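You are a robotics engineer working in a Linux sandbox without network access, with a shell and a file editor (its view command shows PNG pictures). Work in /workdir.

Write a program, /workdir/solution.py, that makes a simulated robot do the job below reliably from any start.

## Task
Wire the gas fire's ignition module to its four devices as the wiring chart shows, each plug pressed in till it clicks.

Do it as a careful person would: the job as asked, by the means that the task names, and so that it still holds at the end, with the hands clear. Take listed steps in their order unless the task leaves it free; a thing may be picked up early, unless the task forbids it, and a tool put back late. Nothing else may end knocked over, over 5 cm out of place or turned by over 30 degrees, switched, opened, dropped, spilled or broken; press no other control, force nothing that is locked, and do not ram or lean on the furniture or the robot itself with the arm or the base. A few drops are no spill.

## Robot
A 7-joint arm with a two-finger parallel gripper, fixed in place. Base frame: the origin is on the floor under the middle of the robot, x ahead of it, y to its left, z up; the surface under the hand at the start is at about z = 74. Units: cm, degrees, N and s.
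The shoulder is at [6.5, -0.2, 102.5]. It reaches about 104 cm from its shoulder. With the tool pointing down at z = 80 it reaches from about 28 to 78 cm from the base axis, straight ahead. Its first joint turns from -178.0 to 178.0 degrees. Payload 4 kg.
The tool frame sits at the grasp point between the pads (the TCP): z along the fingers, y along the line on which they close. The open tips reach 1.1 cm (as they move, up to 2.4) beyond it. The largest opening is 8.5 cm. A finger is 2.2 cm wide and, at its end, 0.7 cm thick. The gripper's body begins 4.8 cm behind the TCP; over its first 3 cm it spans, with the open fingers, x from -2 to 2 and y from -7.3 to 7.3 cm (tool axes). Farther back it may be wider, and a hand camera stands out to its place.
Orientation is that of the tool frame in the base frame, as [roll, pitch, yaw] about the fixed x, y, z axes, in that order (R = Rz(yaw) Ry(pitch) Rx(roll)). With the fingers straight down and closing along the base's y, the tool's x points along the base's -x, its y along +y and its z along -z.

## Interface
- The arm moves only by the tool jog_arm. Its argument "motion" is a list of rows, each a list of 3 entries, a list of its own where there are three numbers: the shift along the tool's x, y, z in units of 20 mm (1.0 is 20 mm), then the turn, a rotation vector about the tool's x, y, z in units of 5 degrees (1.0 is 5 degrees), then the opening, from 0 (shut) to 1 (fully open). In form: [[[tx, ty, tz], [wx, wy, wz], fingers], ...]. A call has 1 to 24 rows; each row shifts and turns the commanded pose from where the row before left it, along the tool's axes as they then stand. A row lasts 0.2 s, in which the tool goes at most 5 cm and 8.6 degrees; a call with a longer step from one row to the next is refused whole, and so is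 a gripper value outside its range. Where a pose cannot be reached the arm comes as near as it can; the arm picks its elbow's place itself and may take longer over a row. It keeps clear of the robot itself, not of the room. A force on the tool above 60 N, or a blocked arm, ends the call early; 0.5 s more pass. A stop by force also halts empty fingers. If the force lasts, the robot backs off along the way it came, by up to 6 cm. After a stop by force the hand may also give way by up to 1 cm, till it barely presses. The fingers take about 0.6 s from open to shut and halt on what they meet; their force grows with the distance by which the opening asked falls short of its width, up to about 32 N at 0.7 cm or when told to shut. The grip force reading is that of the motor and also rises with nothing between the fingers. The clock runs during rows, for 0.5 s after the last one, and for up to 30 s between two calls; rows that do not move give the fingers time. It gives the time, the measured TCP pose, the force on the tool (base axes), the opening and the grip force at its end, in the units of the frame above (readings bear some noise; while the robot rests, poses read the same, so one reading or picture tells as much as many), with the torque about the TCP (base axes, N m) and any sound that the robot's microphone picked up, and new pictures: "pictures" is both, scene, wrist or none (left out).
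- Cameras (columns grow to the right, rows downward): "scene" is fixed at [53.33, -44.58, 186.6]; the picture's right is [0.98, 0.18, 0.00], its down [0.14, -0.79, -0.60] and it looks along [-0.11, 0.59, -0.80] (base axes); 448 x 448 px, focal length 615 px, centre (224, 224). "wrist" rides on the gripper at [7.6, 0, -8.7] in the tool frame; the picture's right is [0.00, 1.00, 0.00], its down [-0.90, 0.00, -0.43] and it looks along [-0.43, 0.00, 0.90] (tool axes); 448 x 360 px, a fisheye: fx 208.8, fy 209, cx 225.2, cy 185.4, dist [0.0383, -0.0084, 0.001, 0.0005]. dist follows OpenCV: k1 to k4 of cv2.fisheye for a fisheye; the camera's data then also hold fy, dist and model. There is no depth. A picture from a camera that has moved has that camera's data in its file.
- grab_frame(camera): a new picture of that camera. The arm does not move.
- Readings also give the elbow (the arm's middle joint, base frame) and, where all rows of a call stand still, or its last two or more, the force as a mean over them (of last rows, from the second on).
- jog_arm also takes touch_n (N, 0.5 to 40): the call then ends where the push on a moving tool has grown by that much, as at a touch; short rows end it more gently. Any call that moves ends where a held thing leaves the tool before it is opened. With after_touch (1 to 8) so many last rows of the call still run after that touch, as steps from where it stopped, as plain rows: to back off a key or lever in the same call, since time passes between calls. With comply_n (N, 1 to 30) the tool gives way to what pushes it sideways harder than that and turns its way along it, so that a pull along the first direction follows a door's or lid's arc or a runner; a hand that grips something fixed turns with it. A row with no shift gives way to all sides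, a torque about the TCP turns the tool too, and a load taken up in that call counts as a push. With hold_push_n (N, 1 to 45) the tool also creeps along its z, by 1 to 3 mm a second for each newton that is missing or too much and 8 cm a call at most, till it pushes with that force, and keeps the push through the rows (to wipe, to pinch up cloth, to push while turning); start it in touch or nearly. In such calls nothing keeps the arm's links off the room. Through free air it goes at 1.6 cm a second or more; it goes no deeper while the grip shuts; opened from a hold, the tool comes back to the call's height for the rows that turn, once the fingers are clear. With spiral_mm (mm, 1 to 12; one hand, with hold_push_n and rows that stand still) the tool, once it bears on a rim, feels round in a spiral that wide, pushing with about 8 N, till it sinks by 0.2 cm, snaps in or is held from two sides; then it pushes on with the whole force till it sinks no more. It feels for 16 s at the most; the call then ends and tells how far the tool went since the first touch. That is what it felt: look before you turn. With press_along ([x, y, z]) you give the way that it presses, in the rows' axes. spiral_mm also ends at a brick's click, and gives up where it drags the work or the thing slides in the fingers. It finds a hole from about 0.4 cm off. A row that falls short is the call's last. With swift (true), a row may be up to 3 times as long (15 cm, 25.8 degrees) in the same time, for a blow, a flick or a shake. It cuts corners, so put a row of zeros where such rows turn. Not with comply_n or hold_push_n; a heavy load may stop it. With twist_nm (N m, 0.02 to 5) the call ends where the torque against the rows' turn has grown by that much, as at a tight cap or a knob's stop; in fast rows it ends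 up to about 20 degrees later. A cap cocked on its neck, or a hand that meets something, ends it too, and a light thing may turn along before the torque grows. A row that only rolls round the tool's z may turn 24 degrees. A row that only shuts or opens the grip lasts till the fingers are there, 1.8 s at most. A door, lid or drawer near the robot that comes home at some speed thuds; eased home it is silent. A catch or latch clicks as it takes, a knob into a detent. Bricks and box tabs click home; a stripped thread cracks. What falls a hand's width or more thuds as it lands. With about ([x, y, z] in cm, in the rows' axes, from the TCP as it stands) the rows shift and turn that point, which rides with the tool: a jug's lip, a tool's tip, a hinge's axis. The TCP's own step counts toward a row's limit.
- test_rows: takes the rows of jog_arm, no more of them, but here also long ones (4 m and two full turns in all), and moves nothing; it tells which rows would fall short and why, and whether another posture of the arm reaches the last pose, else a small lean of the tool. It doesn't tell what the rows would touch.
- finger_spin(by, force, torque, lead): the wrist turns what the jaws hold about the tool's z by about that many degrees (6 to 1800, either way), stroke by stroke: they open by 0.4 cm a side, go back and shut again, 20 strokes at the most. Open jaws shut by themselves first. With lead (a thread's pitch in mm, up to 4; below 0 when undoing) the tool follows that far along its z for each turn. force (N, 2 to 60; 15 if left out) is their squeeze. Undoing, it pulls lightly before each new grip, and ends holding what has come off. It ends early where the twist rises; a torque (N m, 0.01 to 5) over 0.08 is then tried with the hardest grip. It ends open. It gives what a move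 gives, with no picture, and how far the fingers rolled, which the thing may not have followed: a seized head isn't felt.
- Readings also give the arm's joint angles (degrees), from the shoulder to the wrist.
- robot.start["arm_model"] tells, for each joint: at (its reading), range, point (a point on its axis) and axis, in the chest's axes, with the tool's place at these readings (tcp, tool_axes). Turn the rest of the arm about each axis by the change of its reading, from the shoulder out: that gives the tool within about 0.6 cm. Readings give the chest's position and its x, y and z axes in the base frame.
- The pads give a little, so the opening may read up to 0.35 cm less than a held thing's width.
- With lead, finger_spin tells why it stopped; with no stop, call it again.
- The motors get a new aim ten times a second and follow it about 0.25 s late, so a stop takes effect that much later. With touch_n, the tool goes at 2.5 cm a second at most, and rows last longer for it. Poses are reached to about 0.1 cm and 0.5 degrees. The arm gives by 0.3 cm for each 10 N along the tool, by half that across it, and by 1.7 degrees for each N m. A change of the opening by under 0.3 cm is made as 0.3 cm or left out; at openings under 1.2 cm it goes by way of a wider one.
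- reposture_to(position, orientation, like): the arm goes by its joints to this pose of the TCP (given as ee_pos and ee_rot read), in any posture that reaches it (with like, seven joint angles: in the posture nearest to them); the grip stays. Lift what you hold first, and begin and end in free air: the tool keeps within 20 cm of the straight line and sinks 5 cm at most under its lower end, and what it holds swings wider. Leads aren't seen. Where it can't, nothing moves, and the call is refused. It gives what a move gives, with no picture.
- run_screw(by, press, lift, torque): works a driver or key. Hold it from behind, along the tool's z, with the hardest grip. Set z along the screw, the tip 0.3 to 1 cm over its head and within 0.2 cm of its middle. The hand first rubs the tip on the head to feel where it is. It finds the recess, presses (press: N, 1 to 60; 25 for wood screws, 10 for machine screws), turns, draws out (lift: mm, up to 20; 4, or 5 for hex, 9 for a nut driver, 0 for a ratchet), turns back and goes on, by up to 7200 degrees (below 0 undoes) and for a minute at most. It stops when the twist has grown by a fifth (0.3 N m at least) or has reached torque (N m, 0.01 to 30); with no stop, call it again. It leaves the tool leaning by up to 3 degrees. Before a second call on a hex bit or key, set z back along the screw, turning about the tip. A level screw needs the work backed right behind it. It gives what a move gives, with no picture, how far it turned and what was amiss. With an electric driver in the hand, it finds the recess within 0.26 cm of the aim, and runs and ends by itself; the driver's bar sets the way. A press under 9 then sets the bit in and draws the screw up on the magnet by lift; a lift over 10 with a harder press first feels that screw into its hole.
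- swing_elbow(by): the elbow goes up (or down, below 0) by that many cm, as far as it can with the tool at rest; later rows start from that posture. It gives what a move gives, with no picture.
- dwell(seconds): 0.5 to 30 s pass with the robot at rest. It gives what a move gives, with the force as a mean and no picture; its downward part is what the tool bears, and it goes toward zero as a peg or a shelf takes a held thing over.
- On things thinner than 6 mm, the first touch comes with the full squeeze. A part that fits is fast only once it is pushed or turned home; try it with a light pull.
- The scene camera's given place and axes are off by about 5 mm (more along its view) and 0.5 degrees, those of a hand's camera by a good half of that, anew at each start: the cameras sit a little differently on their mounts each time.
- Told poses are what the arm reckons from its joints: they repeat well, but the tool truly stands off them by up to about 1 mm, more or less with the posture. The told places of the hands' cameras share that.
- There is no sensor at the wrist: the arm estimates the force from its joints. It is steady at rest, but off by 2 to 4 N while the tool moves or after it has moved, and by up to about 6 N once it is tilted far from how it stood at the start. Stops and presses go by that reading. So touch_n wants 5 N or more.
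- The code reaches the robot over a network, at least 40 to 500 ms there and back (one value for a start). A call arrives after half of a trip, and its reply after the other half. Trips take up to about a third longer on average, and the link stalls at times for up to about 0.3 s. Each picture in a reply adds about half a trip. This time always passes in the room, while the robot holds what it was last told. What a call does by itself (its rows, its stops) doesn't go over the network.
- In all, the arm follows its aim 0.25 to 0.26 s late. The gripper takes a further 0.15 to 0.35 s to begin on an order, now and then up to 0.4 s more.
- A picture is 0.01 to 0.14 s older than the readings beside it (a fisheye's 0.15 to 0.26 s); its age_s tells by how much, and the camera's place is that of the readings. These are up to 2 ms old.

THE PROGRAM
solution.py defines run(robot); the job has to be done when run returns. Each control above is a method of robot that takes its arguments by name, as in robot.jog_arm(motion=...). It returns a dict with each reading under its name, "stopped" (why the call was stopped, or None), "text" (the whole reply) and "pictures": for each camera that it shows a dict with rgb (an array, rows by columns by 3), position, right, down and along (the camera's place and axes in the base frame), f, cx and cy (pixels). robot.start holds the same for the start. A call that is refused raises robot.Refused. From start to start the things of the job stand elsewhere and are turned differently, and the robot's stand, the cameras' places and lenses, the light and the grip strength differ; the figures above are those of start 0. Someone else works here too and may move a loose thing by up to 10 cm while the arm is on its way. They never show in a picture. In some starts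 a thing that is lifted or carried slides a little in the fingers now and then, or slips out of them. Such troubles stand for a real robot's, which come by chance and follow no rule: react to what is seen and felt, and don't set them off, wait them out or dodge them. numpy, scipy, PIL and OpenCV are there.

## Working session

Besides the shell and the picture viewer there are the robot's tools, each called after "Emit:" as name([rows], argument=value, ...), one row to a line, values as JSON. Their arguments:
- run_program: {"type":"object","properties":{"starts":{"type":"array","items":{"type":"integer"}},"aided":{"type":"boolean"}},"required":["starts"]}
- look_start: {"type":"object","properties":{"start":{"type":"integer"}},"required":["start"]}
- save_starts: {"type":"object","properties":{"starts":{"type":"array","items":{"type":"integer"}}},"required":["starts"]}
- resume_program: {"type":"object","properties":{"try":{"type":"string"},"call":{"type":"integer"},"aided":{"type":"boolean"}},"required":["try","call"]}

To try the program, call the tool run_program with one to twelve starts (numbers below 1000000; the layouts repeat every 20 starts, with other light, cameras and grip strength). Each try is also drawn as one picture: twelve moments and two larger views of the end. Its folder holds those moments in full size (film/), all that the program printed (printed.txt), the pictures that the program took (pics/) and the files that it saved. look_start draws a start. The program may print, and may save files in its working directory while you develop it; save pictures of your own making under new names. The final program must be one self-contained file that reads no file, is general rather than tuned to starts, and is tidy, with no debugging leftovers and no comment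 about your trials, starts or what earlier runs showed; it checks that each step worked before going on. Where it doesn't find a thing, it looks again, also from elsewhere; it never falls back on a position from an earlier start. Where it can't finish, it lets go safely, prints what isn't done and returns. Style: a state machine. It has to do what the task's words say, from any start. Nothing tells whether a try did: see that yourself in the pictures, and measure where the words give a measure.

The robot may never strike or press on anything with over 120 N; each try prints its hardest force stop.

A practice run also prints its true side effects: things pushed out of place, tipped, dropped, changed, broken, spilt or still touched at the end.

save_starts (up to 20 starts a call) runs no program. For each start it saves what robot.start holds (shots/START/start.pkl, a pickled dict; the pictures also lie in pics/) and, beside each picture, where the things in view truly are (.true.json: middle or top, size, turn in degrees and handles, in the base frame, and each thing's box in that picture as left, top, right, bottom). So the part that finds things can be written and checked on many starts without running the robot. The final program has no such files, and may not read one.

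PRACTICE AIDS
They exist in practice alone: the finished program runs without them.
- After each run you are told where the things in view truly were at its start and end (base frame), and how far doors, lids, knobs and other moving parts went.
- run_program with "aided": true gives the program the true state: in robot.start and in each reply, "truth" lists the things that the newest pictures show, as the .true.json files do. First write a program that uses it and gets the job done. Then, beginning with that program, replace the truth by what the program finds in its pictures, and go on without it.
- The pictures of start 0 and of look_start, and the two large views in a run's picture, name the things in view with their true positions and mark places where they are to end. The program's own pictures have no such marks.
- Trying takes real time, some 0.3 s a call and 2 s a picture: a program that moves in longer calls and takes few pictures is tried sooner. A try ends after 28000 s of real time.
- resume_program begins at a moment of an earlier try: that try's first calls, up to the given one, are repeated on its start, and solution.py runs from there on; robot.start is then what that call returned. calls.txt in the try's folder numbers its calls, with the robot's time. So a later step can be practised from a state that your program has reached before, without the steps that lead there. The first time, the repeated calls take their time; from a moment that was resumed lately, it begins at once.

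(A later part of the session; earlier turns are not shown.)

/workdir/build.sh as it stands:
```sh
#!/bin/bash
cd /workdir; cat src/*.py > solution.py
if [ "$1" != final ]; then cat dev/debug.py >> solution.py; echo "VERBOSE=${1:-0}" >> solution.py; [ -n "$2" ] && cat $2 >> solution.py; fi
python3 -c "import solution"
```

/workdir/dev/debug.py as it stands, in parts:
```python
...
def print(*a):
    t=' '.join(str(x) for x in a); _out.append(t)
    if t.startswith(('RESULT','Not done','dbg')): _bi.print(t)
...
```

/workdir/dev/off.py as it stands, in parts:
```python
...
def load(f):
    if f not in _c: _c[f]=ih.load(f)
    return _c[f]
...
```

View /workdir/runs/021_start17/film.png

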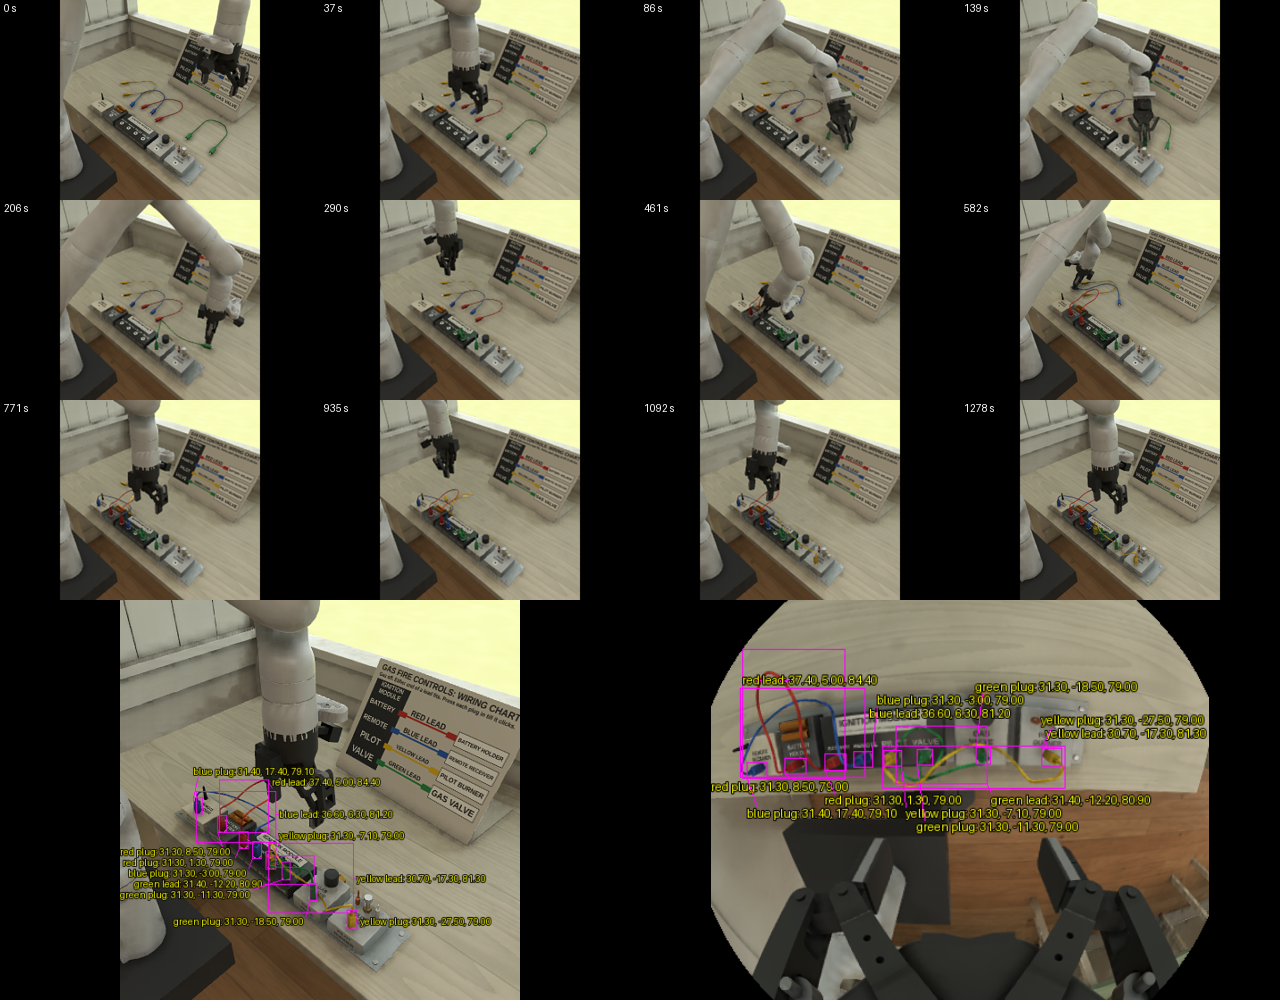

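```bash
cd /workdir && for f in runs/017_*/printed.txt runs/021_*/dbg.txt; do grep -B1 -A1 "FLATTEN" $f | cut -c1-170; done 2>/dev/null | grep -v '^--' | head -120
```

```text
    check_grip #25: w 1.32 reserve 0.99 face [ 1.5  -1.13  0.06] true off [-0.01  0.06  0.27] tilt 81 
    FLATTEN 0.81 2.45/-4 3.22/-3 3.21/-3 3.19/0 2.91/3 2.82/6 2.81/11 2.78/16 2.22/12 2.25/-1 2.25/-1
    check_grip #36: w 1.28 reserve 0.89 face [ 1.5  -1.28 -0.  ] true off [ 0.05 -0.01  0.07] tilt 89 
    check_grip #258: w 1.27 reserve 1.43 face [ 1.5  -0.96 -0.08] true off [-0.   -0.05  0.47] tilt 74 
    FLATTEN 1.07 2.39/2 3.50/2 3.51/2 3.40/7 3.19/10 2.91/9 2.84/14 2.83/20 2.46/18 2.48/2 2.48/2
    check_grip #269: w 1.32 reserve 0.64 face [ 1.5  -1.31 -0.07] true off [ 0.03 -0.04  0.07] tilt 90 
    check_grip #148: w 1.32 reserve 0.78 face [ 1.5  -1.5   0.01] true off [-0.12 -0.11  0.37] tilt 94 
    FLATTEN 0.73 2.41/-2 3.09/-2 3.21/-1 3.21/5 3.19/11 3.14/16 3.02/21 2.89/24 2.72/27 2.54/30 2.59/1 2.59/1
    check_grip #160: w 1.35 reserve 1.74 face [ 1.49 -1.36  0.63] true off [0.09 0.3  0.07] tilt 90 
    FLATTEN 0.73 2.49/-1 3.19/-2 3.28/0 3.27/7 3.27/11 3.20/16 3.03/19 2.54/16 2.28/16 2.33/-1 2.32/-2
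    check_grip #171: w 1.29 reserve 0.22 face [ 1.5  -1.33  0.02] true off [ 0.05 -0.08  0.07] tilt 89 
    FLATTEN 0.73 2.32/-2 3.22/-2 3.21/-3 3.20/4 3.18/9 3.08/14 2.71/14 2.48/13 2.52/-1 2.52/-2
    check_grip #181: w 1.32 reserve 1.33 face [ 1.5  -1.39  0.11] true off [ 0.06 -0.07  0.07] tilt 90 
    check_grip #318: w 1.29 reserve 0.05 face [ 1.5  -1.55  0.01] true off [-0.17  0.04  0.37] tilt 102 
    FLATTEN 0.82 2.40/0 3.27/-1 3.27/-0 3.17/4 3.11/10 3.08/15 3.02/21 2.96/25 2.88/30 2.93/1 3.11/3
    check_grip #329: w 0.00 reserve 0.05 face None true off [-1.98  0.59 -0.75] tilt 90 
    check_grip #365: w 0.24 reserve 3.11 face [ 1.5  -1.47 -0.14] true off [-0.07 -0.11  0.17] tilt 95 
    FLATTEN 0.69 2.36/-0 3.11/-1 3.18/-1 3.16/5 3.12/11 3.02/15 2.88/17 2.63/18 2.62/24 2.22/21 2.25/1 2.25/1
    check_grip #377: w 1.29 reserve 0.81 face [ 1.5  -1.36  0.06] true off [ 0.05 -0.02  0.07] tilt 89 
    check_grip #112: w 1.32 reserve 0.72 face [ 1.5  -1.5  -0.03] true off [-0.17 -0.04  0.37] tilt 94 
    FLATTEN 0.72 2.48/0 2.89/-1 3.16/-1 3.16/-1 3.02/3 2.98/7 2.97/12 2.92/14 2.38/12 2.44/2 2.38/3
    check_grip #123: w 1.28 reserve 1.03 face [ 1.51 -1.48 -0.01] true off [-0.11  0.    0.17] tilt 96 
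      #137 jog_ t=289 p=[48.35 41.21 76.27] F=[ 5.86 -2.82 23.54] w=1.08 J=[ 14  90 -46  29  -1  97 120] stopped in row 3: the held thing left the tool; the commanded pos
    FLATTEN 0.72 2.36/1 3.19/-1 3.21/0 3.14/4 3.12/8 3.08/12 3.02/16 2.92/18 2.91/21 2.90/26 2.77/29 2.27/24 2.25/0 2.25/-1
    check_grip #139: w 0.56 reserve 3.17 face [ 1.51 -1.72 -0.36] true off [-0.33 -0.13  0.47] tilt 101 
    FLATTEN 0.97 2.24/-1 3.32/-1 3.37/-1 3.28/4 3.13/6 2.95/9 2.95/13 2.86/17 2.76/20 2.24/16 2.26/2 2.26/1
    check_grip #151: w 1.28 reserve -1.18 face [ 1.5  -1.36 -0.08] true off [-0.    0.03  0.07] tilt 89 
    FLATTEN 0.97 
regrip: the plug will not sit well in the jaws
    check_grip #117: w 1.32 reserve 1.07 face [ 1.5  -1.52 -0.03] true off [-0.11 -0.03  0.37] tilt 94 
    FLATTEN 0.77 2.29/-2 3.22/-2 3.22/-1 3.07/3 3.06/8 3.03/12 2.94/16 2.80/19 2.56/20 2.23/21 2.35/2 2.34/2
    check_grip #129: w 1.28 reserve 0.88 face [ 1.5  -1.49 -0.  ] true off [-0.09  0.03  0.17] tilt 94 
    check_grip #25: w 1.32 reserve 0.69 face [ 1.5  -1.75 -0.  ] true off [-0.31  0.02  0.87] tilt 117 
    FLATTEN 1.10 2.51/0 3.57/0 3.53/1 3.50/6 3.21/8 3.19/12 3.18/17 3.16/22 3.16/25 3.10/31 3.09/35 3.08/-0 3.09/-0
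    check_grip #38: w 0.00 reserve 0.69 face None true off [ 1.22 -0.86 -0.59] tilt 90 
    check_grip #25: w 1.28 reserve 0.50 face [ 1.5  -1.72 -0.03] true off [-0.33  0.02  0.67] tilt 112 
    FLATTEN 1.06 2.37/2 3.58/0 3.58/0 3.54/6 3.49/12 3.48/17 3.47/21 3.46/27 3.44/33 3.54/2 3.54/1
    check_grip #36: w 0.00 reserve 0.50 face None true off [ 0.13 -0.47 -1.19] tilt 90 
    check_grip #127: w 1.32 reserve 0.59 face [ 1.5  -1.6   0.02] true off [0.04 0.04 0.07] tilt 90 
    FLATTEN 0.88 2.39/1 3.35/1 3.32/1 3.31/7 3.30/12 3.18/15 2.79/15 2.76/20 2.26/17 2.30/3 2.30/2
    check_grip #138: w 1.28 reserve 1.05 face [ 1.51 -1.34  0.05] true off [ 0.02 -0.04  0.07] tilt 90 
    check_grip #441: w 1.28 reserve 0.29 face [ 1.5  -1.11 -0.06] true off [0.02 0.04 0.37] tilt 77 
    FLATTEN 0.85 2.39/-1 3.25/-1 3.25/-1 3.24/3 3.03/6 2.71/6 2.57/9 2.56/15 2.41/17 2.44/-0 2.44/-0
    check_grip #452: w 1.28 reserve 0.83 face [ 1.5  -1.33 -0.01] true off [ 0.05 -0.    0.07] tilt 89 
    check_grip #116: w 1.32 reserve -0.24 face [ 1.5  -1.32 -0.  ] true off [0.03 0.03 0.07] tilt 90 
    FLATTEN 0.82 2.42/-2 3.20/-3 3.19/-2 3.16/3 3.16/7 3.14/12 2.80/13 2.57/14 2.23/13 2.25/-0 2.25/-1
    check_grip #127: w 1.28 reserve 1.28 face [ 1.5  -1.37  0.05] true off [0.02 0.06 0.07] tilt 90 
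    check_grip #60: w 1.32 reserve 0.81 face [ 1.5  -1.71  0.  ] true off [-0.17 -0.1   0.67] tilt 109 
    FLATTEN 1.05 2.42/-0 3.47/-0 3.48/-1 3.25/1 3.21/4 3.17/8 3.14/11 3.11/15 3.08/18 3.07/21 3.07/24 3.06/28 3.05/31 3.15/1 3.10/-1
    check_grip #75: w 0.00 reserve 0.81 face None true off [ 1.21  0.39 -0.62] tilt 90 
    check_grip #212: w 1.25 reserve 0.35 face [ 1.5  -1.8  -0.07] true off [-0.42  0.05  1.07] tilt 113 
    FLATTEN 1.19 2.46/-1 3.62/-1 3.63/-1 3.50/2 3.49/7 3.47/12 3.46/17 3.45/20 3.44/26 3.43/31 3.53/1 3.50/1
    check_grip #224: w 0.00 reserve 0.35 face None true off [ 0.98 -0.41 -1.07] tilt 90 
    check_grip #328: w 1.27 reserve 0.79 face [ 1.5  -1.22  0.02] true off [0.1  0.09 0.27] tilt 82 
    FLATTEN 0.69 2.38/-1 3.18/-1 3.14/-1 3.04/2 2.82/3 2.82/7 2.81/14 2.74/17 2.65/22 2.54/25 2.30/25 2.33/-0 2.33/-1
    check_grip #341: w 1.27 reserve 0.84 face [ 1.5  -1.34  0.  ] true off [0.1  0.07 0.07] tilt 89 
    check_grip #336: w 1.29 reserve 1.14 face [ 1.5  -1.46  0.05] true off [-0.05 -0.03  0.07] tilt 90 
    FLATTEN 0.70 2.48/-1 3.14/-2 3.16/-2 3.16/3 3.13/7 3.13/11 3.01/14 2.85/15 2.61/16 2.60/19 2.48/23 2.52/-1 2.52/-1
    check_grip #349: w 1.33 reserve 1.13 face [ 1.5  -1.42  0.04] true off [-0.02 -0.07  0.07] tilt 89 
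```

```bash
cd /workdir && cat dev/gv.py dev/sv.py dev/disp.py dev/mkpre.py; ls runs/021_start17 runs/021_start17/pics | head -30
```

```text
# usage: gv.py RUNFOLDER n n n -> zoomed wrist pictures at these calls
import sys; sys.path.insert(0,'/workdir/dev')
import ih,cv2,numpy as np
ims=[]; cache={}
for a in sys.argv[1:]:
    if ':' in a or 'start' in a: f=a; D,out=ih.load(f); b=ih.S.Board(*D['board']); continue
    o=[o for o in out if o['n']<=int(a)][-1]
    im=cv2.resize((255*(o['pic']['rgb'][110:290,165:285,::-1]/255.)**.75).astype(np.uint8),None,fx=2.6,fy=2.6,interpolation=cv2.INTER_CUBIC)
    cv2.putText(im,f"{f[-6:]} #{o['n']} {o['state']}",(5,20),0,.5,(0,0,255),1); ims.append(im)
    P,A=ih.tool(o['r']); ts=[t for t in o['r'].get('truth',[]) if 'plug' in t['name']]
    if ts:
        t=min(ts,key=lambda t:np.linalg.norm(t['centre']-P-2*A[:,2])); print(o['n'],o['state'],'tcp',b.local(P),'plug',b.local(np.array(t['centre'])),t['tilt'],'w',o['r']['gripper_width'])
while len(ims)>6 and len(ims)%6: ims.append(ims[0]*0)
cv2.imwrite('/workdir/v/a.png',np.vstack([np.hstack(ims[k:k+6]) for k in range(0,len(ims),6)]))
# usage: sv.py RUNFOLDER:callno ... -> sheet of the wrist pictures just before those calls
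import sys; sys.path.insert(0,'/workdir/dev')
import ih,cv2,numpy as np
rows=[]
for a in sys.argv[1:]:
    f,n,*c=a.split(':'); c=int(c[0]) if c else 3
    D,out=ih.load(f); sel=[o for o in out if o['n']<=int(n)][-c:]
    ims=[]
    for o in sel:
        im=cv2.resize(o['pic']['rgb'][20:320,40:410,::-1],None,fx=1.6,fy=1.6,interpolation=cv2.INTER_CUBIC)
        cv2.putText(im,f"{f} #{o['n']} {o['state']}",(5,20),0,.6,(0,0,255),2); ims.append(im)
    while len(ims)%3: ims.append(ims[0]*0)
    rows+=[np.hstack(ims[k:k+3]) for k in range(0,len(ims),3)]
cv2.imwrite('/workdir/v/a.png',np.vstack(rows))
import sys,glob,pickle,re; sys.path.insert(0,'/workdir/dev')
import off,numpy as np; S=off.S
for d in sorted(glob.glob(f'/workdir/runs/{sys.argv[1]}_*')):
    D=pickle.load(open(d+'/log.pkl','rb')); b=S.Board(*D['board']); print(d.split('/')[-1])
    prev=None; k=0; acc={}
    for i,(n,name,st,kw,r,p) in enumerate(D['log']):
        if st=='survey' and 'wrist' in p:
            for t in r.get('truth',[]):
                if 'plug' in t['name']: acc[(t['name'][0],*b.local(np.array(t['centre']))[:2].round().astype(int).tolist())]=1
        elif acc and st not in('survey','choose'):
            cur={c:sorted(x[1:] for x in acc if x[0]==c) for c in 'grby'}; acc={}
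            print('  ',n,' '.join(f"{c}{str(cur[c]).replace(' ','')}" for c in cur if prev is None or cur[c]!=prev[c])); prev=cur; k+=1
            if k>4: break
# mkpre.py RUN call [stop when n filled]: builds solution.py to resume there
import sys,pickle,os; sys.path.insert(0,'/workdir/dev')
import off,numpy as np; S=off.S
f,call=sys.argv[1],int(sys.argv[2]); stop=int(sys.argv[3]) if len(sys.argv)>3 else 9
D=pickle.load(open(f'/workdir/runs/{f}/log.pkl','rb')); b=S.Board(*D['board']); filled={}; leans={}
for n,name,st,kw,r,p in D['log']:
    if n<=call and 'heard: snap' in r['text']:
        P,A=off.ih.tool(r); k=int(np.argmin(np.linalg.norm(b.sockets()-P-A@[1.9,0,3.8],axis=1))); filled[k]=off.WANT[k]; leans[k]=float(S.heading(A[:,1])+90)
open('/workdir/dev/pre_r.py','w').write(f'''def PRE(job):
    job.board=Board(*{[float(x) for x in D['board']]}); job.mount=np.array({D['mount'].tolist()}); job.filled.update({filled}); job.leans.update({leans})
    job.find_board=lambda: job.survey
    ch=job.choose
    def choose(): return None if len(job.filled)>={stop} else ch()
    job.choose=choose
''')
print(filled); os.system('/workdir/build.sh 0 dev/pre_r.py')
runs/021_start17:
calls.txt
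dbg.txt
film
film.png
log.pkl
pics
printed.txt
solution.py

runs/021_start17/pics:
000_scene.json
000_scene.png
000_wrist.json
000_wrist.png
002_wrist.json
002_wrist.png
004_wrist.json
004_wrist.png
005_wrist.json
005_wrist.png
007_wrist.json
007_wrist.png
008_wrist.json
008_wrist.png
010_wrist.json
010_wrist.png
011_wrist.json
011_wrist.png
014_wrist.json
```

```bash
cd /workdir && sed -n '/SOCKET 7 try 1/,/SOCKET 4 try 2/p' runs/021_start18/dbg.txt | cut -c1-200; echo; sed -n '/SOCKET 0 try 1/,/SOCKET 0 try 3/p' runs/021_start34/dbg.txt | cut -c1-200; python3 dev/sv.py 021_start18:296:3 021_start34:192:3
```

```text
  SOCKET 7 try 1 y [18.79 20.26  0.7 ] az-78 dip10 m0.92 | err [-0.02 -0.06  0.1 ] ang 170 tilt 90 cost 9.1
    pick tilt 0 open 3.0 cost 0.3 az -78; seat [14.5 -4. ] az 60 straight -128 cost 5.7 ASIDE yellow flip 180
[survey] #278
    MISSED yellow plug [ 7.45 14.01  1.6 ] -136.0 62
    t=852 filled [0, 1, 2, 3, 5, 6] loops {'r': '10/-0..9', 'b': '9/-1..8', 'g': '20/-2..4'} h [('r', 0.1, 1), ('r', 0.1, 2), ('b', 0.1, 0)]
  SOCKET 7 try 2 y [14.26 -3.53  0.87] az-102 dip8 m0.86 | err [-0.17  0.04 -0.03] ang 1 tilt 82 cost 1.1
    pick tilt 0 open 3.0 cost 0.0 az -102; seat [ 14.5 -10. ] az -105 straight -117 cost 0.4 
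    check_grip #296: w 1.27 reserve -0.06 face [ 0.26 -3.11  0.04] true off [-1.15  0.03  1.21] tilt 80 
check_grip: the plug is not in the jaws
[recover] #296
[survey] #298
    MISSED yellow plug [ 7.45 14.01  1.6 ] -135.0 63
    t=920 filled [0, 1, 2, 3, 5, 6] loops {'r': '10/-0..9', 'b': '9/-0..8', 'g': '20/-2..4'} h [('r', 0.1, 1), ('r', 0.1, 2), ('b', 0.1, 0)]
  SOCKET 7 try 3 y [14.6  -7.16  0.63] az-87 dip0 m0.91 | err [-0.15  0.01 -0.17] ang 2 tilt 88 cost 1.7
    pick tilt 0 open 3.0 cost 0.0 az -87; seat [ 14.5 -30. ] az -90 straight -117 cost 1.0 
    check_grip #315: w 0.00 reserve -0.09 face None true off [-3.78 -2.45  5.02] tilt 90 
check_grip: the plug is not in the jaws
[recover] #315
[survey] #316
    MISSED yellow plug [7.44 7.37 2.  ] 129.0 44
    t=987 filled [0, 1, 2, 3, 5, 6] loops {'r': '10/-0..10', 'b': '9/-1..8', 'g': '20/-2..4'} h [('r', 0.1, 1), ('r', 0.1, 1), ('b', 0.1, 3)]
  SOCKET 7 try 4 y [ 11.98 -22.96   0.63] az-58 dip0 m0.87 | err [-0.11  0.01  0.03] ang 3 tilt 90 cost 6.7
    pick tilt 0 open 3.0 cost 1.0 az -58; seat [ 19. -22.] az -60 straight -108 cost 5.3 
    check_grip #333: w 1.33 reserve -0.03 face [ 1.5  -1.38 -0.  ] true off [ 0.13 -0.04  0.17] tilt 95 
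    check_grip #336: w 1.33 reserve 0.60 face [ 1.5  -1.37 -0.06] true off [ 0.11 -0.05  0.07] tilt 91 
    carry [([17.0, -22.0, 4.0], -70), ([6.0, -18.0, 12.0], -112), ([0.0, -22.0, 5.0], -112)] room/slack/drag [ 0.99 33.42  0.  ] maxF 2
    aim #341: w 1.33 reserve 0.59 face [ 1.5  -1.34 -0.06] true off [ 0.08 -0.03  0.03] tilt 2 lean -112
    press: -0.49/-1 0.30/-2s 0.30/2 0.31/8 0.46/11 0.84/11! 0.85/16 0.85/22
[survey] #353
    MISSED yellow plug [7.37 7.44 2.  ] 135.0 46
    t=1090 filled [0, 1, 2, 3, 5, 6, 7] loops {'r': '10/-1..10', 'b': '9/-1..8', 'y': '12/0..6', 'g': '19/-3..3'} h [('r', 0.1, 1), ('r', 0.1, 1), ('b', 0.1, 3)]
[survey] #360
      #371 repo [45 20 10 97 -1 78 10]
    MISSED yellow plug [7.37 7.44 2.  ] 135.0 46
    t=1126 filled [0, 1, 2, 3, 5, 6, 7] loops {'r': '11/-0..10', 'b': '9/-0..8', 'y': '12/-0..7', 'g': '20/-3..3'} h [('r', 0.1, 1), ('r', 0.1, 1), ('b', 0.1, 3)]
  FETCH 4 [4.58 0.82 9.81] tilt 0.0 to [array([ 4.58,  0.82, 16.  ]), array([ 16.68, -22.5 ,  16.  ]), array([ 13.  , -22.5 ,   5.35])] cost 13.6 w 3.04
[survey] #376
    y [ 20.13 -18.74   0.71] az41 dip-3 m0.87 | err [-0.15  0.06  0.11] ang 177 tilt 90
    t=1202 filled [0, 1, 2, 3, 5, 6, 7] loops {'r': '11/-0..8', 'b': '9/-0..9', 'y': '13/-0..18', 'g': '20/-2..4'} h [('r', 0.1, 0), ('r', 0.1, 1), ('b', 0.1, 1), ('b', 0.1, 3)]
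  SOCKET 4 try 2 y [ 20.11 -18.78   0.63] az41 dip-0 m0.87 | err [-0.13  0.02  0.03] ang 180 tilt 90 cost 8.4

  SOCKET 0 try 1 b [19.92 13.68  0.63] az11 dip-0 m0.90 | err [0.1  0.02 0.03] ang 180 tilt 90 cost 4.8
    pick tilt 0 open 3.0 cost 0.0 az 11; seat [22. 16.] az -90 straight 137 cost 2.2 ASIDE blue flip -180
[survey] #174
    t=453 filled [1, 2, 5, 6] loops {'r': '10/-1..11', 'g': '10/-12..0'} h []
  SOCKET 0 try 2 b [21.25 17.01  0.63] az132 dip-0 m0.92 | err [0.09 0.02 0.03] ang 0 tilt 90 cost 1.9
    pick tilt 0 open 3.0 cost 0.3 az 132; seat [22. 16.] az 90 straight 137 cost 0.8 
    check_grip #192: w 1.37 reserve -0.03 face [3.4  0.91 0.46] true off [ 0.5   0.29 -1.54] tilt 90 
check_grip: the plug is not in the jaws
[recover] #192
[survey] #194
    t=506 filled [1, 2, 5, 6] loops {'r': '10/-0..11', 'g': '10/-4..0'} h []
  SOCKET 0 try 3 b [21.19 17.17  0.63] az123 dip-0 m0.92 | err [ 0.13 -0.02  0.03] ang 0 tilt 90 cost 3.3
```

View /workdir/v/a.png

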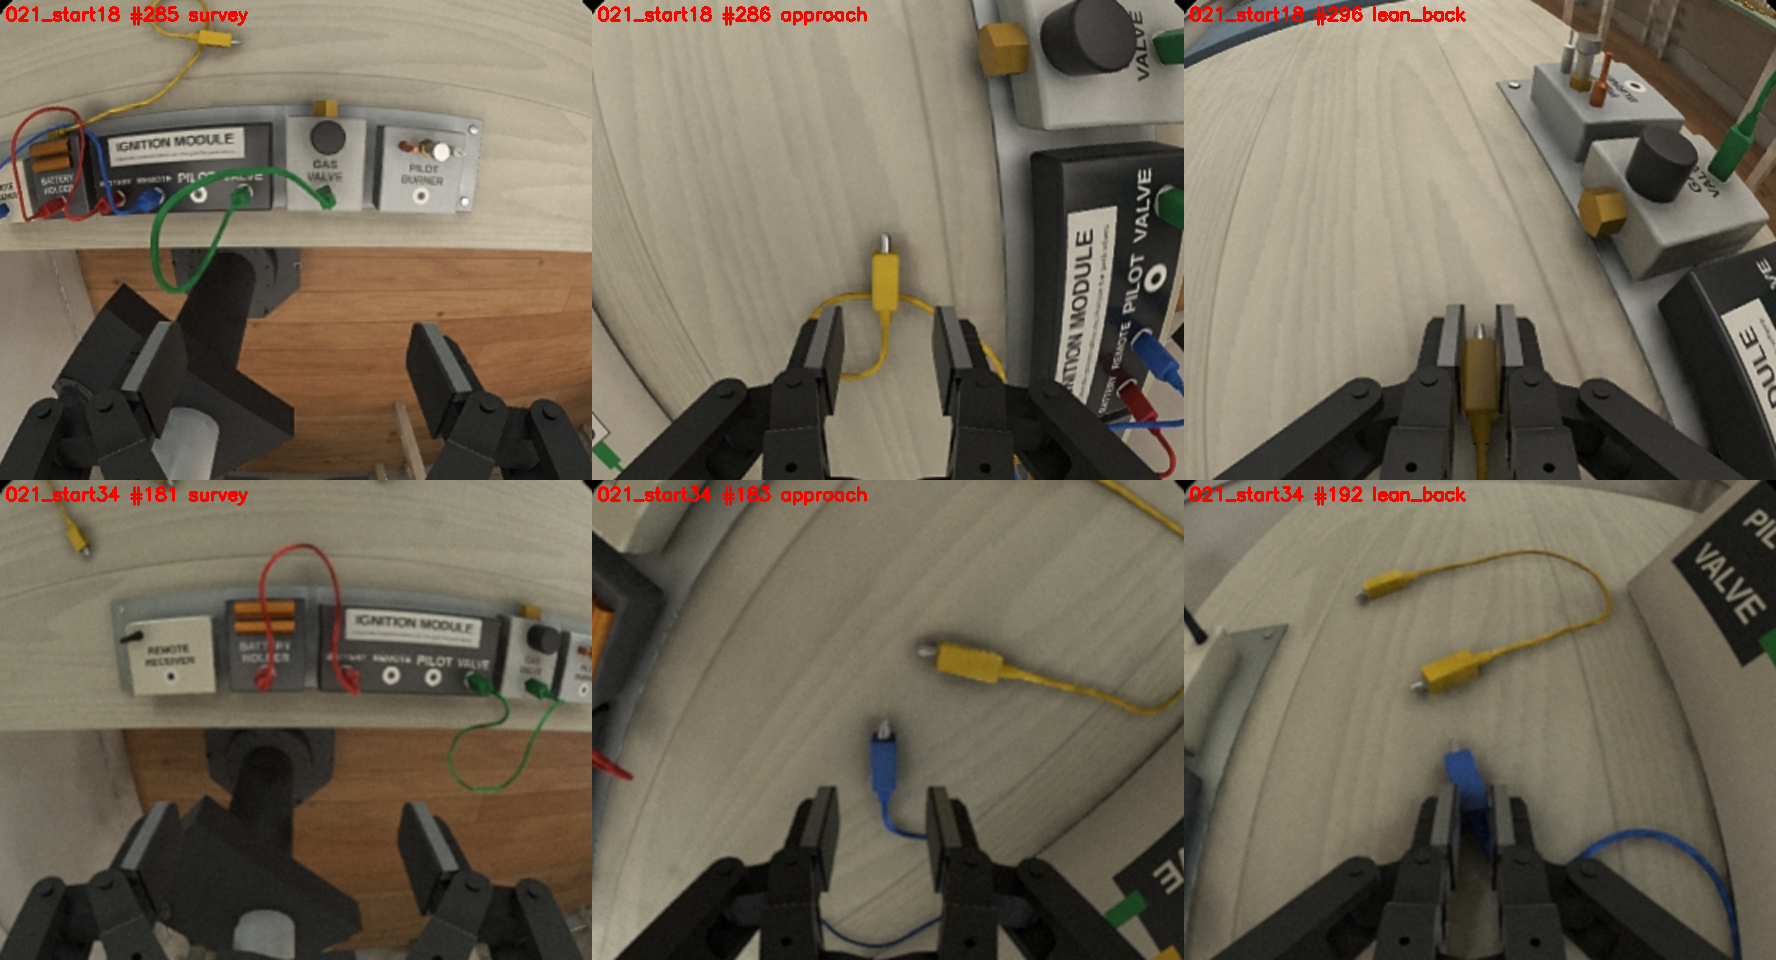

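```bash
cd /workdir && cat > dev/snd.py <<'E'
import sys,glob,pickle,collections,numpy as np
for d in sorted(glob.glob('/workdir/runs/0[12]*/log.pkl')):
    if len(sys.argv)>1 and not any(a in d for a in sys.argv[1:]): continue
    D=pickle.load(open(d,'rb')); c=collections.Counter(); ch=[]; names=set(); fm=0
    for n,name,st,kw,r,p in D['log']:
        for l in r['text'].split('\n'):
            if l.startswith('heard'): c[(st,l[:40])]+=1
        for t in r.get('truth',[]):
            names.add(t['name'])
            if 'chart' in t['name']: ch.append(t['centre'])
        if 'contact_force' in r:
            f=np.linalg.norm(r['contact_force'])
            if f>fm: fm=f; fs=(st,n)
    print(d.split('/')[-2],{k:v for k,v in c.items() if k!=('press','heard: snap')},c[('press','heard: snap')],np.ptp(ch,axis=0) if ch else None,'maxF %.0f'%fm,fs if fm else '')
print(names)
E
python3 dev/snd.py 013_ 017_ 021_
```

```text
013_start0 {('survey', 'heard: pop, thud'): 1} 8 [0. 0. 0.] maxF 29 ('press', 106)
013_start1 {} 8 [0. 0. 0.] maxF 29 ('press', 38)
013_start14 {} 0 [0. 0. 0.] maxF 4 ('measure_board', 4)
013_start3 {} 7 [0. 0. 0.] maxF 33 ('press', 39)
013_start4 {} 8 [0. 0. 0.] maxF 47 ('carry', 180)
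013_start8 {} 0 [0. 0. 0.] maxF 3 ('measure_board', 7)
017_start0 {} 8 [0. 0. 0.] maxF 44 ('survey', 238)
017_start10 {} 8 [0. 0. 0.] maxF 35 ('press', 154)
017_start11 {} 8 [0. 0. 0.] maxF 28 ('press', 160)
017_start12 {} 8 [0. 0. 0.] maxF 48 ('press', 193)
017_start14 {} 8 [0. 0. 0.] maxF 30 ('press', 196)
017_start2 {} 8 [0. 0. 0.] maxF 30 ('press', 182)
017_start3 {} 8 [0. 0. 0.] maxF 30 ('press', 322)
017_start5 {} 8 [0. 0. 0.] maxF 34 ('press', 59)
017_start6 {} 7 [0. 0. 0.] maxF 31 ('regrip', 158)
017_start7 {} 7 [0. 0. 0.] maxF 29 ('press', 210)
017_start8 {} 8 [0. 0. 0.] maxF 33 ('press', 329)
017_start9 {} 8 [0. 0. 0.] maxF 32 ('press', 45)
021_start1 {} 8 [0. 0. 0.] maxF 30 ('press', 40)
021_start13 {} 8 [0. 0. 0.] maxF 31 ('press', 157)
021_start15 {} 8 [0. 0. 0.] maxF 36 ('regrip', 36)
021_start16 {} 8 [0. 0. 0.] maxF 30 ('press', 92)
021_start17 {} 8 [0. 0. 0.] maxF 34 ('press', 259)
021_start18 {} 8 [0. 0. 0.] maxF 46 ('press', 137)
021_start19 {} 8 [0. 0. 0.] maxF 37 ('press', 159)
021_start25 {} 8 [0. 0. 0.] maxF 40 ('press', 143)
021_start26 {} 8 [0. 0. 0.] maxF 31 ('press', 367)
021_start28 {} 8 [0. 0. 0.] maxF 33 ('press', 357)
021_start34 {} 8 [0. 0. 0.] maxF 31 ('press', 39)
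021_start4 {} 8 [0. 0. 0.] maxF 32 ('press', 223)
{'red lead', 'yellow lead', 'green plug', 'green lead', 'blue plug', 'yellow plug', 'red plug', 'blue lead', 'wiring chart'}
```

```bash
cd /workdir && cp -r src dev/src_v5 && ./build.sh final && awk 'length>120{print FILENAME": "FNR": "length}' src/*.py; python3 - <<'E'
import ast,re,collections
src=open('/workdir/solution.py').read(); t=ast.parse(src)
words=collections.Counter(re.findall(r'[A-Za-z_]\w*',src))
for n in ast.walk(t):
    if isinstance(n,(ast.FunctionDef,ast.ClassDef)) and words[n.name]<2: print('unused def',n.name)
    if isinstance(n,ast.Name) and isinstance(n.ctx,ast.Store) and words[n.id]<2: print('unused name',n.id,n.lineno)
    if isinstance(n,ast.Attribute) and isinstance(n.ctx,ast.Store) and words[n.attr]<2: print('unused attr',n.attr,n.lineno)
for f in ast.walk(t):
    if isinstance(f,ast.FunctionDef):
        loads={n.id for n in ast.walk(f) if isinstance(n,ast.Name) and isinstance(n.ctx,ast.Load)}
        for n in ast.walk(f):
            if isinstance(n,ast.Name) and isinstance(n.ctx,ast.Store) and n.id not in loads and n.id!='_': print('unused local',f.name,n.id)
        for a in f.args.args:
            if a.arg not in loads and a.arg!='self': print('unused arg',f.name,a.arg)
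E
grep -n "\.picture\b" solution.py; grep -n "fit_plug" solution.py; sed -n '/SOCKET 3 try 1/,/SOCKET 7 try 1/p' runs/021_start16/dbg.txt | cut -c1-220
```

```text
src/d_plan.py: 160: 139
src/d_plan.py: 278: 121
src/d_plan.py: 310: 123
src/d_plan.py: 370: 121
src/e_job.py: 136: 124
143:        self.picture = picture
441:def fit_plug(views, guess, shift=(1.0, 1.0, 1.0), turn=(25.0, 20.0, 30.0), margin=0.9):
475:    fits = [fit_plug(views, Plug(colour, centre, plug_axes(*turn, roll), 0.0))[0]
1269:        plug, _ = fit_plug([self.view(), *open_views(self.scene.views, plug.colour, plug.centre)],
  SOCKET 3 try 1 b [10.7   8.2   1.23] az3 dip25 m0.85 | err [-0.01  0.06  0.03] ang 131 tilt 66 cost 3.5
    pick tilt 0 open 3.0 cost 0.5 az 3; seat [22. 14.] az -30 straight -90 cost 2.6 
      #229 jog_ t=621 p=[46.38 40.64 86.17] F=[-4.2 -3.9 -0.5] w=1.32 J=[ 51  38   7  89  -2  42 -12] stopped in row 8: the force on the tool changed by as much as was asked; the commanded pose now lies on the row's line
set_down: stopped in row 8: the force on the tool changed by as much as was asked; the commanded pose now lies on the row's line, as far along as the tool got
[recover] #229
      #230 jog_ t=624 p=[46.52 40.6  84.32] F=[-2.7 -4.6  1.6] w=1.32 J=[ 51  40   7  90  -2  38 -13] stopped in row 3: the force on the tool changed by as much as was asked; the commanded pose now lies on the row's line
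[survey] #231
    b [12.89 11.71  0.87] az13 dip16 m0.55 | err [ 0.05  0.09 -0.12] ang 149 tilt 75
    t=642 filled [0, 1, 2, 5, 6] loops {'r': '9/0..14', 'b': '14/-0..11', 'g': '16/-0..10'} h [('r', 0.1, 3), ('r', 0.1, 3)]
  SOCKET 3 try 2 b [12.79 11.7   0.95] az11 dip17 m0.94 | err [-0.01  0.01 -0.04] ang 148 tilt 75 cost 4.5
    pick tilt 0 open 3.0 cost 0.3 az 11; seat [16. 18.] az -60 straight -90 cost 3.7 
      #246 jog_ t=661 p=[44.27 39.89 77.55] F=[-0.4  0.6  1.4] w=0.25 J=[44 50 -3 83  3 47  8] stopped in row 1: the force on the tool changed by as much as was asked; the commanded pose now lies on the row's line, as fa
set_down: stopped in row 1: the force on the tool changed by as much as was asked; the commanded pose now lies on the row's line, as far along as the tool got
[recover] #246
[survey] #248
    b [12.2  15.27  0.77] az41 dip9 m0.96 | err [-0.05  0.12 -0.02] ang 166 tilt 85
    t=684 filled [0, 1, 2, 5, 6] loops {'r': '9/0..14', 'b': '13/-0..10', 'g': '16/-0..10'} h [('r', 0.1, 2), ('r', 0.1, 3)]
  SOCKET 3 try 3 b [12.16 15.22  0.87] az41 dip17 m0.94 | err [-0.05  0.05  0.07] ang 158 tilt 85 cost 3.6
    pick tilt 0 open 3.0 cost 0.0 az 41; seat [17.5 24. ] az 90 straight -90 cost 3.0 
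      #262 jog_ t=708 p=[39.09 51.24 77.24] F=[-0.2 -0.1  1.9] w=1.29 J=[ 32  61 -35  71  17  52  74] stopped in row 4: the force on the tool changed by as much as was asked; the commanded pose now lies on the row's line
    check_grip #265: w 1.32 reserve 0.12 face [ 1.5  -1.35 -0.05] true off [-0.07 -0.02  0.07] tilt 90 
    check_grip #268: w 1.32 reserve 0.89 face [ 1.5  -1.37  0.01] true off [-0.08 -0.02  0.07] tilt 90 
    carry [([15.0, 22.0, 4.0], 51), ([6.0, 6.0, 9.0], -101), ([0.0, 2.0, 5.0], -101)] room/slack/drag [ 1.27 39.25  0.  ] maxF 2
    aim #273: w 1.32 reserve 0.76 face [ 1.5  -1.31 -0.01] true off [0.07 0.03 0.05] tilt 2 lean -101
    SWEPT 273 291
    press: -0.53/-0 0.20/0s 0.18/5 0.29/10 0.37/15 0.46/18 0.90/16! 0.90/22 0.91/28
[survey] #303
    t=802 filled [0, 1, 2, 3, 5, 6] loops {'r': '9/0..14', 'b': '18/-1..2', 'g': '16/-0..10'} h [('r', 0.1, 2), ('r', 0.1, 2)]
  SOCKET 7 try 1 y [23.15 21.42  0.63] az-149 dip0 m0.90 | err [-0.05  0.11  0.03] ang 0 tilt 90 cost 5.4
```

```bash
cd /workdir && sed -n '/SOCKET 3 try 1/,/SOCKET 4 try 2/p' runs/021_start17/dbg.txt | cut -c1-200; python3 dev/sv.py 021_start17:274:3 021_start17:333:6
```

```text
  SOCKET 3 try 1 y [14.23 22.86  0.69] az-36 dip7 m0.87 | err [ 0.04 -0.13 -0.01] ang 173 tilt 90 cost 2.5
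    pick tilt 0 open 3.0 cost 1.2 az -36; seat [18.75 27.32] az -60 straight 0 cost 1.5 ASIDE yellow flip 180
      #276 jog_ t=665 p=[50.12 22.05 77.66] F=[-2.2  1.6 -0.4] w=1.32 J=[ 40  45  14  97  -5  40 -86] stopped in row 3: the force on the tool changed by as much as was asked; the commanded pose now li
[survey] #277
    MISSED yellow plug [17.79 27.9   0.7 ] -155.0 88
    t=682 filled [0, 1, 2, 5, 6] loops {'r': '12/-0..12', 'b': '9/0..21', 'g': '10/-3..2'} h [('b', 0.1, 4)]
  SOCKET 3 try 2 b [20.35 13.75  0.63] az-97 dip0 m0.89 | err [-0.07 -0.05  0.03] ang 1 tilt 90 cost 1.6
    pick tilt 0 open 3.0 cost 0.0 az -97; seat [20.5 14. ] az -75 straight -90 cost 0.9 
    check_grip #294: w 1.32 reserve 0.97 face [ 1.5  -1.35 -0.04] true off [ 0.   -0.02  0.07] tilt 90 
    carry [([20.0, 10.0, 4.0], -76), ([13.0, 2.0, 9.0], -82), ([-0.0, 2.0, 5.0], -82)] room/slack/drag [ 1.36 21.49  0.  ] maxF 3
    aim #299: w 1.28 reserve 0.98 face [ 1.5  -1.61  0.03] true off [ 0.03  0.05 -0.02] tilt 1 lean -82
    SWEPT 299 309
    press: -0.52/0 0.43/1s 0.43/7 0.55/12 0.80/13 0.97/17! 0.98/26
[survey] #319
    y [ 7.32 10.04  1.55] az-121 dip32 m0.72 | err [-0.11  0.07 -0.45] ang 69 tilt 51
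    t=771 filled [0, 1, 2, 3, 5, 6] loops {'r': '12/-1..12', 'b': '9/-0..9', 'g': '9/-3..1'} h [('b', 0.1, 2)]
[survey] #326
    y [7.37 9.97 1.8 ] az-120 dip39 m0.58 | err [-0.05 -0.01 -0.2 ] ang 66 tilt 51
    t=801 filled [0, 1, 2, 3, 5, 6] loops {'r': '12/-0..12', 'b': '9/-0..9', 'g': '10/-3..2'} h [('b', 0.1, 2)]
      #338 jog_ t=838 p=[55.01 17.18 76.36] F=[-0.3  1.   1.6] w=3.00 J=[ 28  48  15  92 -16  42 -79] stopped in row 7: the force on the tool changed by as much as was asked; the commanded pose now li
  FETCH 7 [23.72 22.27  2.6 ] tilt 0.0 to [array([23.72, 22.27, 13.  ]), array([17.73, 15.  , 13.  ]), array([14.8 , 15.  ,  4.45])] cost 13.4 w 2.96
[survey] #341
    y [14.04 20.74  0.65] az59 dip-4 m0.84 | err [-0.07 -0.15  0.05] ang 128 tilt 90
    MISSED yellow plug [7.53 9.87 2.3 ] -140.0 39
    t=870 filled [0, 1, 2, 3, 5, 6] loops {'r': '12/-0..12', 'b': '9/-0..9', 'g': '10/-3..2'} h [('b', 0.1, 2)]
[survey] #348
      #359 repo [-28   6 -20 116   4  73   6]
    y [14.04 20.74  0.61] az59 dip-3 m0.84 | err [-0.07 -0.15  0.01] ang 128 tilt 90
    MISSED yellow plug [7.53 9.87 2.3 ] -140.0 39
    t=901 filled [0, 1, 2, 3, 5, 6] loops {'r': '12/-0..12', 'b': '9/-0..9', 'g': '10/-3..2'} h [('b', 0.1, 2)]
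  FETCH 7 [15.57 14.81  4.98] tilt 0.0 to [array([15.57, 14.81, 13.  ]), array([17.72, 14.8 , 13.  ]), array([14.8 , 14.8 ,  4.45])] cost 12.6 w 3.0
[survey] #365
    y [15.4  18.62  0.54] az30 dip-2 m0.80 | err [-0.01 -0.07 -0.06] ang 160 tilt 90
    MISSED yellow plug [7.43 9.57 2.4 ] -154.0 34
    t=974 filled [0, 1, 2, 3, 5, 6] loops {'r': '12/-0..12', 'b': '9/-0..9', 'g': '10/-3..2'} h [('b', 0.1, 2)]
  SOCKET 7 try 3 y [15.37 18.52  0.63] az31 dip-0 m0.77 | err [-0.03 -0.17  0.03] ang 160 tilt 90 cost 10.9
    pick tilt 0 open 3.0 cost 0.3 az 31; seat [ 17.5 -14. ] az -90 straight -94 cost 9.4 
    check_grip #383: w 1.28 reserve 1.09 face [ 1.5  -1.34 -0.05] true off [-0.03 -0.01  0.07] tilt 90 
    carry [([14.0, -16.0, 4.0], -95), ([2.0, -16.0, 9.0], -115), ([0.0, -22.0, 5.0], -115)] room/slack/drag [ 1.47 31.46  0.  ] maxF 4
    aim #388: w 1.28 reserve 1.07 face [ 1.5  -1.38 -0.05] true off [ 0.07  0.03 -0.01] tilt 1 lean -115
    press: -0.46/-0 0.30/0s 0.29/5 0.34/11 0.43/15 0.53/19 0.95/19! 0.96/24 0.98/30
[survey] #401
    MISSED yellow plug [7.43 8.27 2.  ] -175.0 43
    t=1066 filled [0, 1, 2, 3, 5, 6, 7] loops {'r': '13/-0..12', 'b': '9/-0..8', 'y': '10/-1..7', 'g': '12/-3..3'} h [('b', 0.1, 2)]
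[survey] #408
    MISSED yellow plug [7.43 8.27 2.  ] -175.0 43
    t=1092 filled [0, 1, 2, 3, 5, 6, 7] loops {'r': '12/-0..12', 'b': '9/-0..8', 'y': '10/-1..6', 'g': '10/-3..2'} h [('b', 0.1, 2)]
  FETCH 4 [4.96 1.27 7.44] tilt 25.0 to [array([ 4.96,  1.27, 15.  ]), array([ 17.02, -22.5 ,  15.  ]), array([ 13.2 , -22.5 ,   5.05])] cost 14.9 w 2.96
[survey] #423
    y [ 21.37 -24.25   1.37] az-32 dip22 m0.93 | err [-0.04 -0.05  0.07] ang 79 tilt 63
    t=1165 filled [0, 1, 2, 3, 5, 6, 7] loops {'r': '12/-0..12', 'b': '9/-0..9', 'y': '10/-2..19', 'g': '10/-3..2'} h [('b', 0.1, 4)]
  SOCKET 4 try 2 y [ 21.41 -24.29   1.28] az-33 dip26 m0.94 | err [ 0.01 -0.09 -0.02] ang 78 tilt 63 cost 8.9
```

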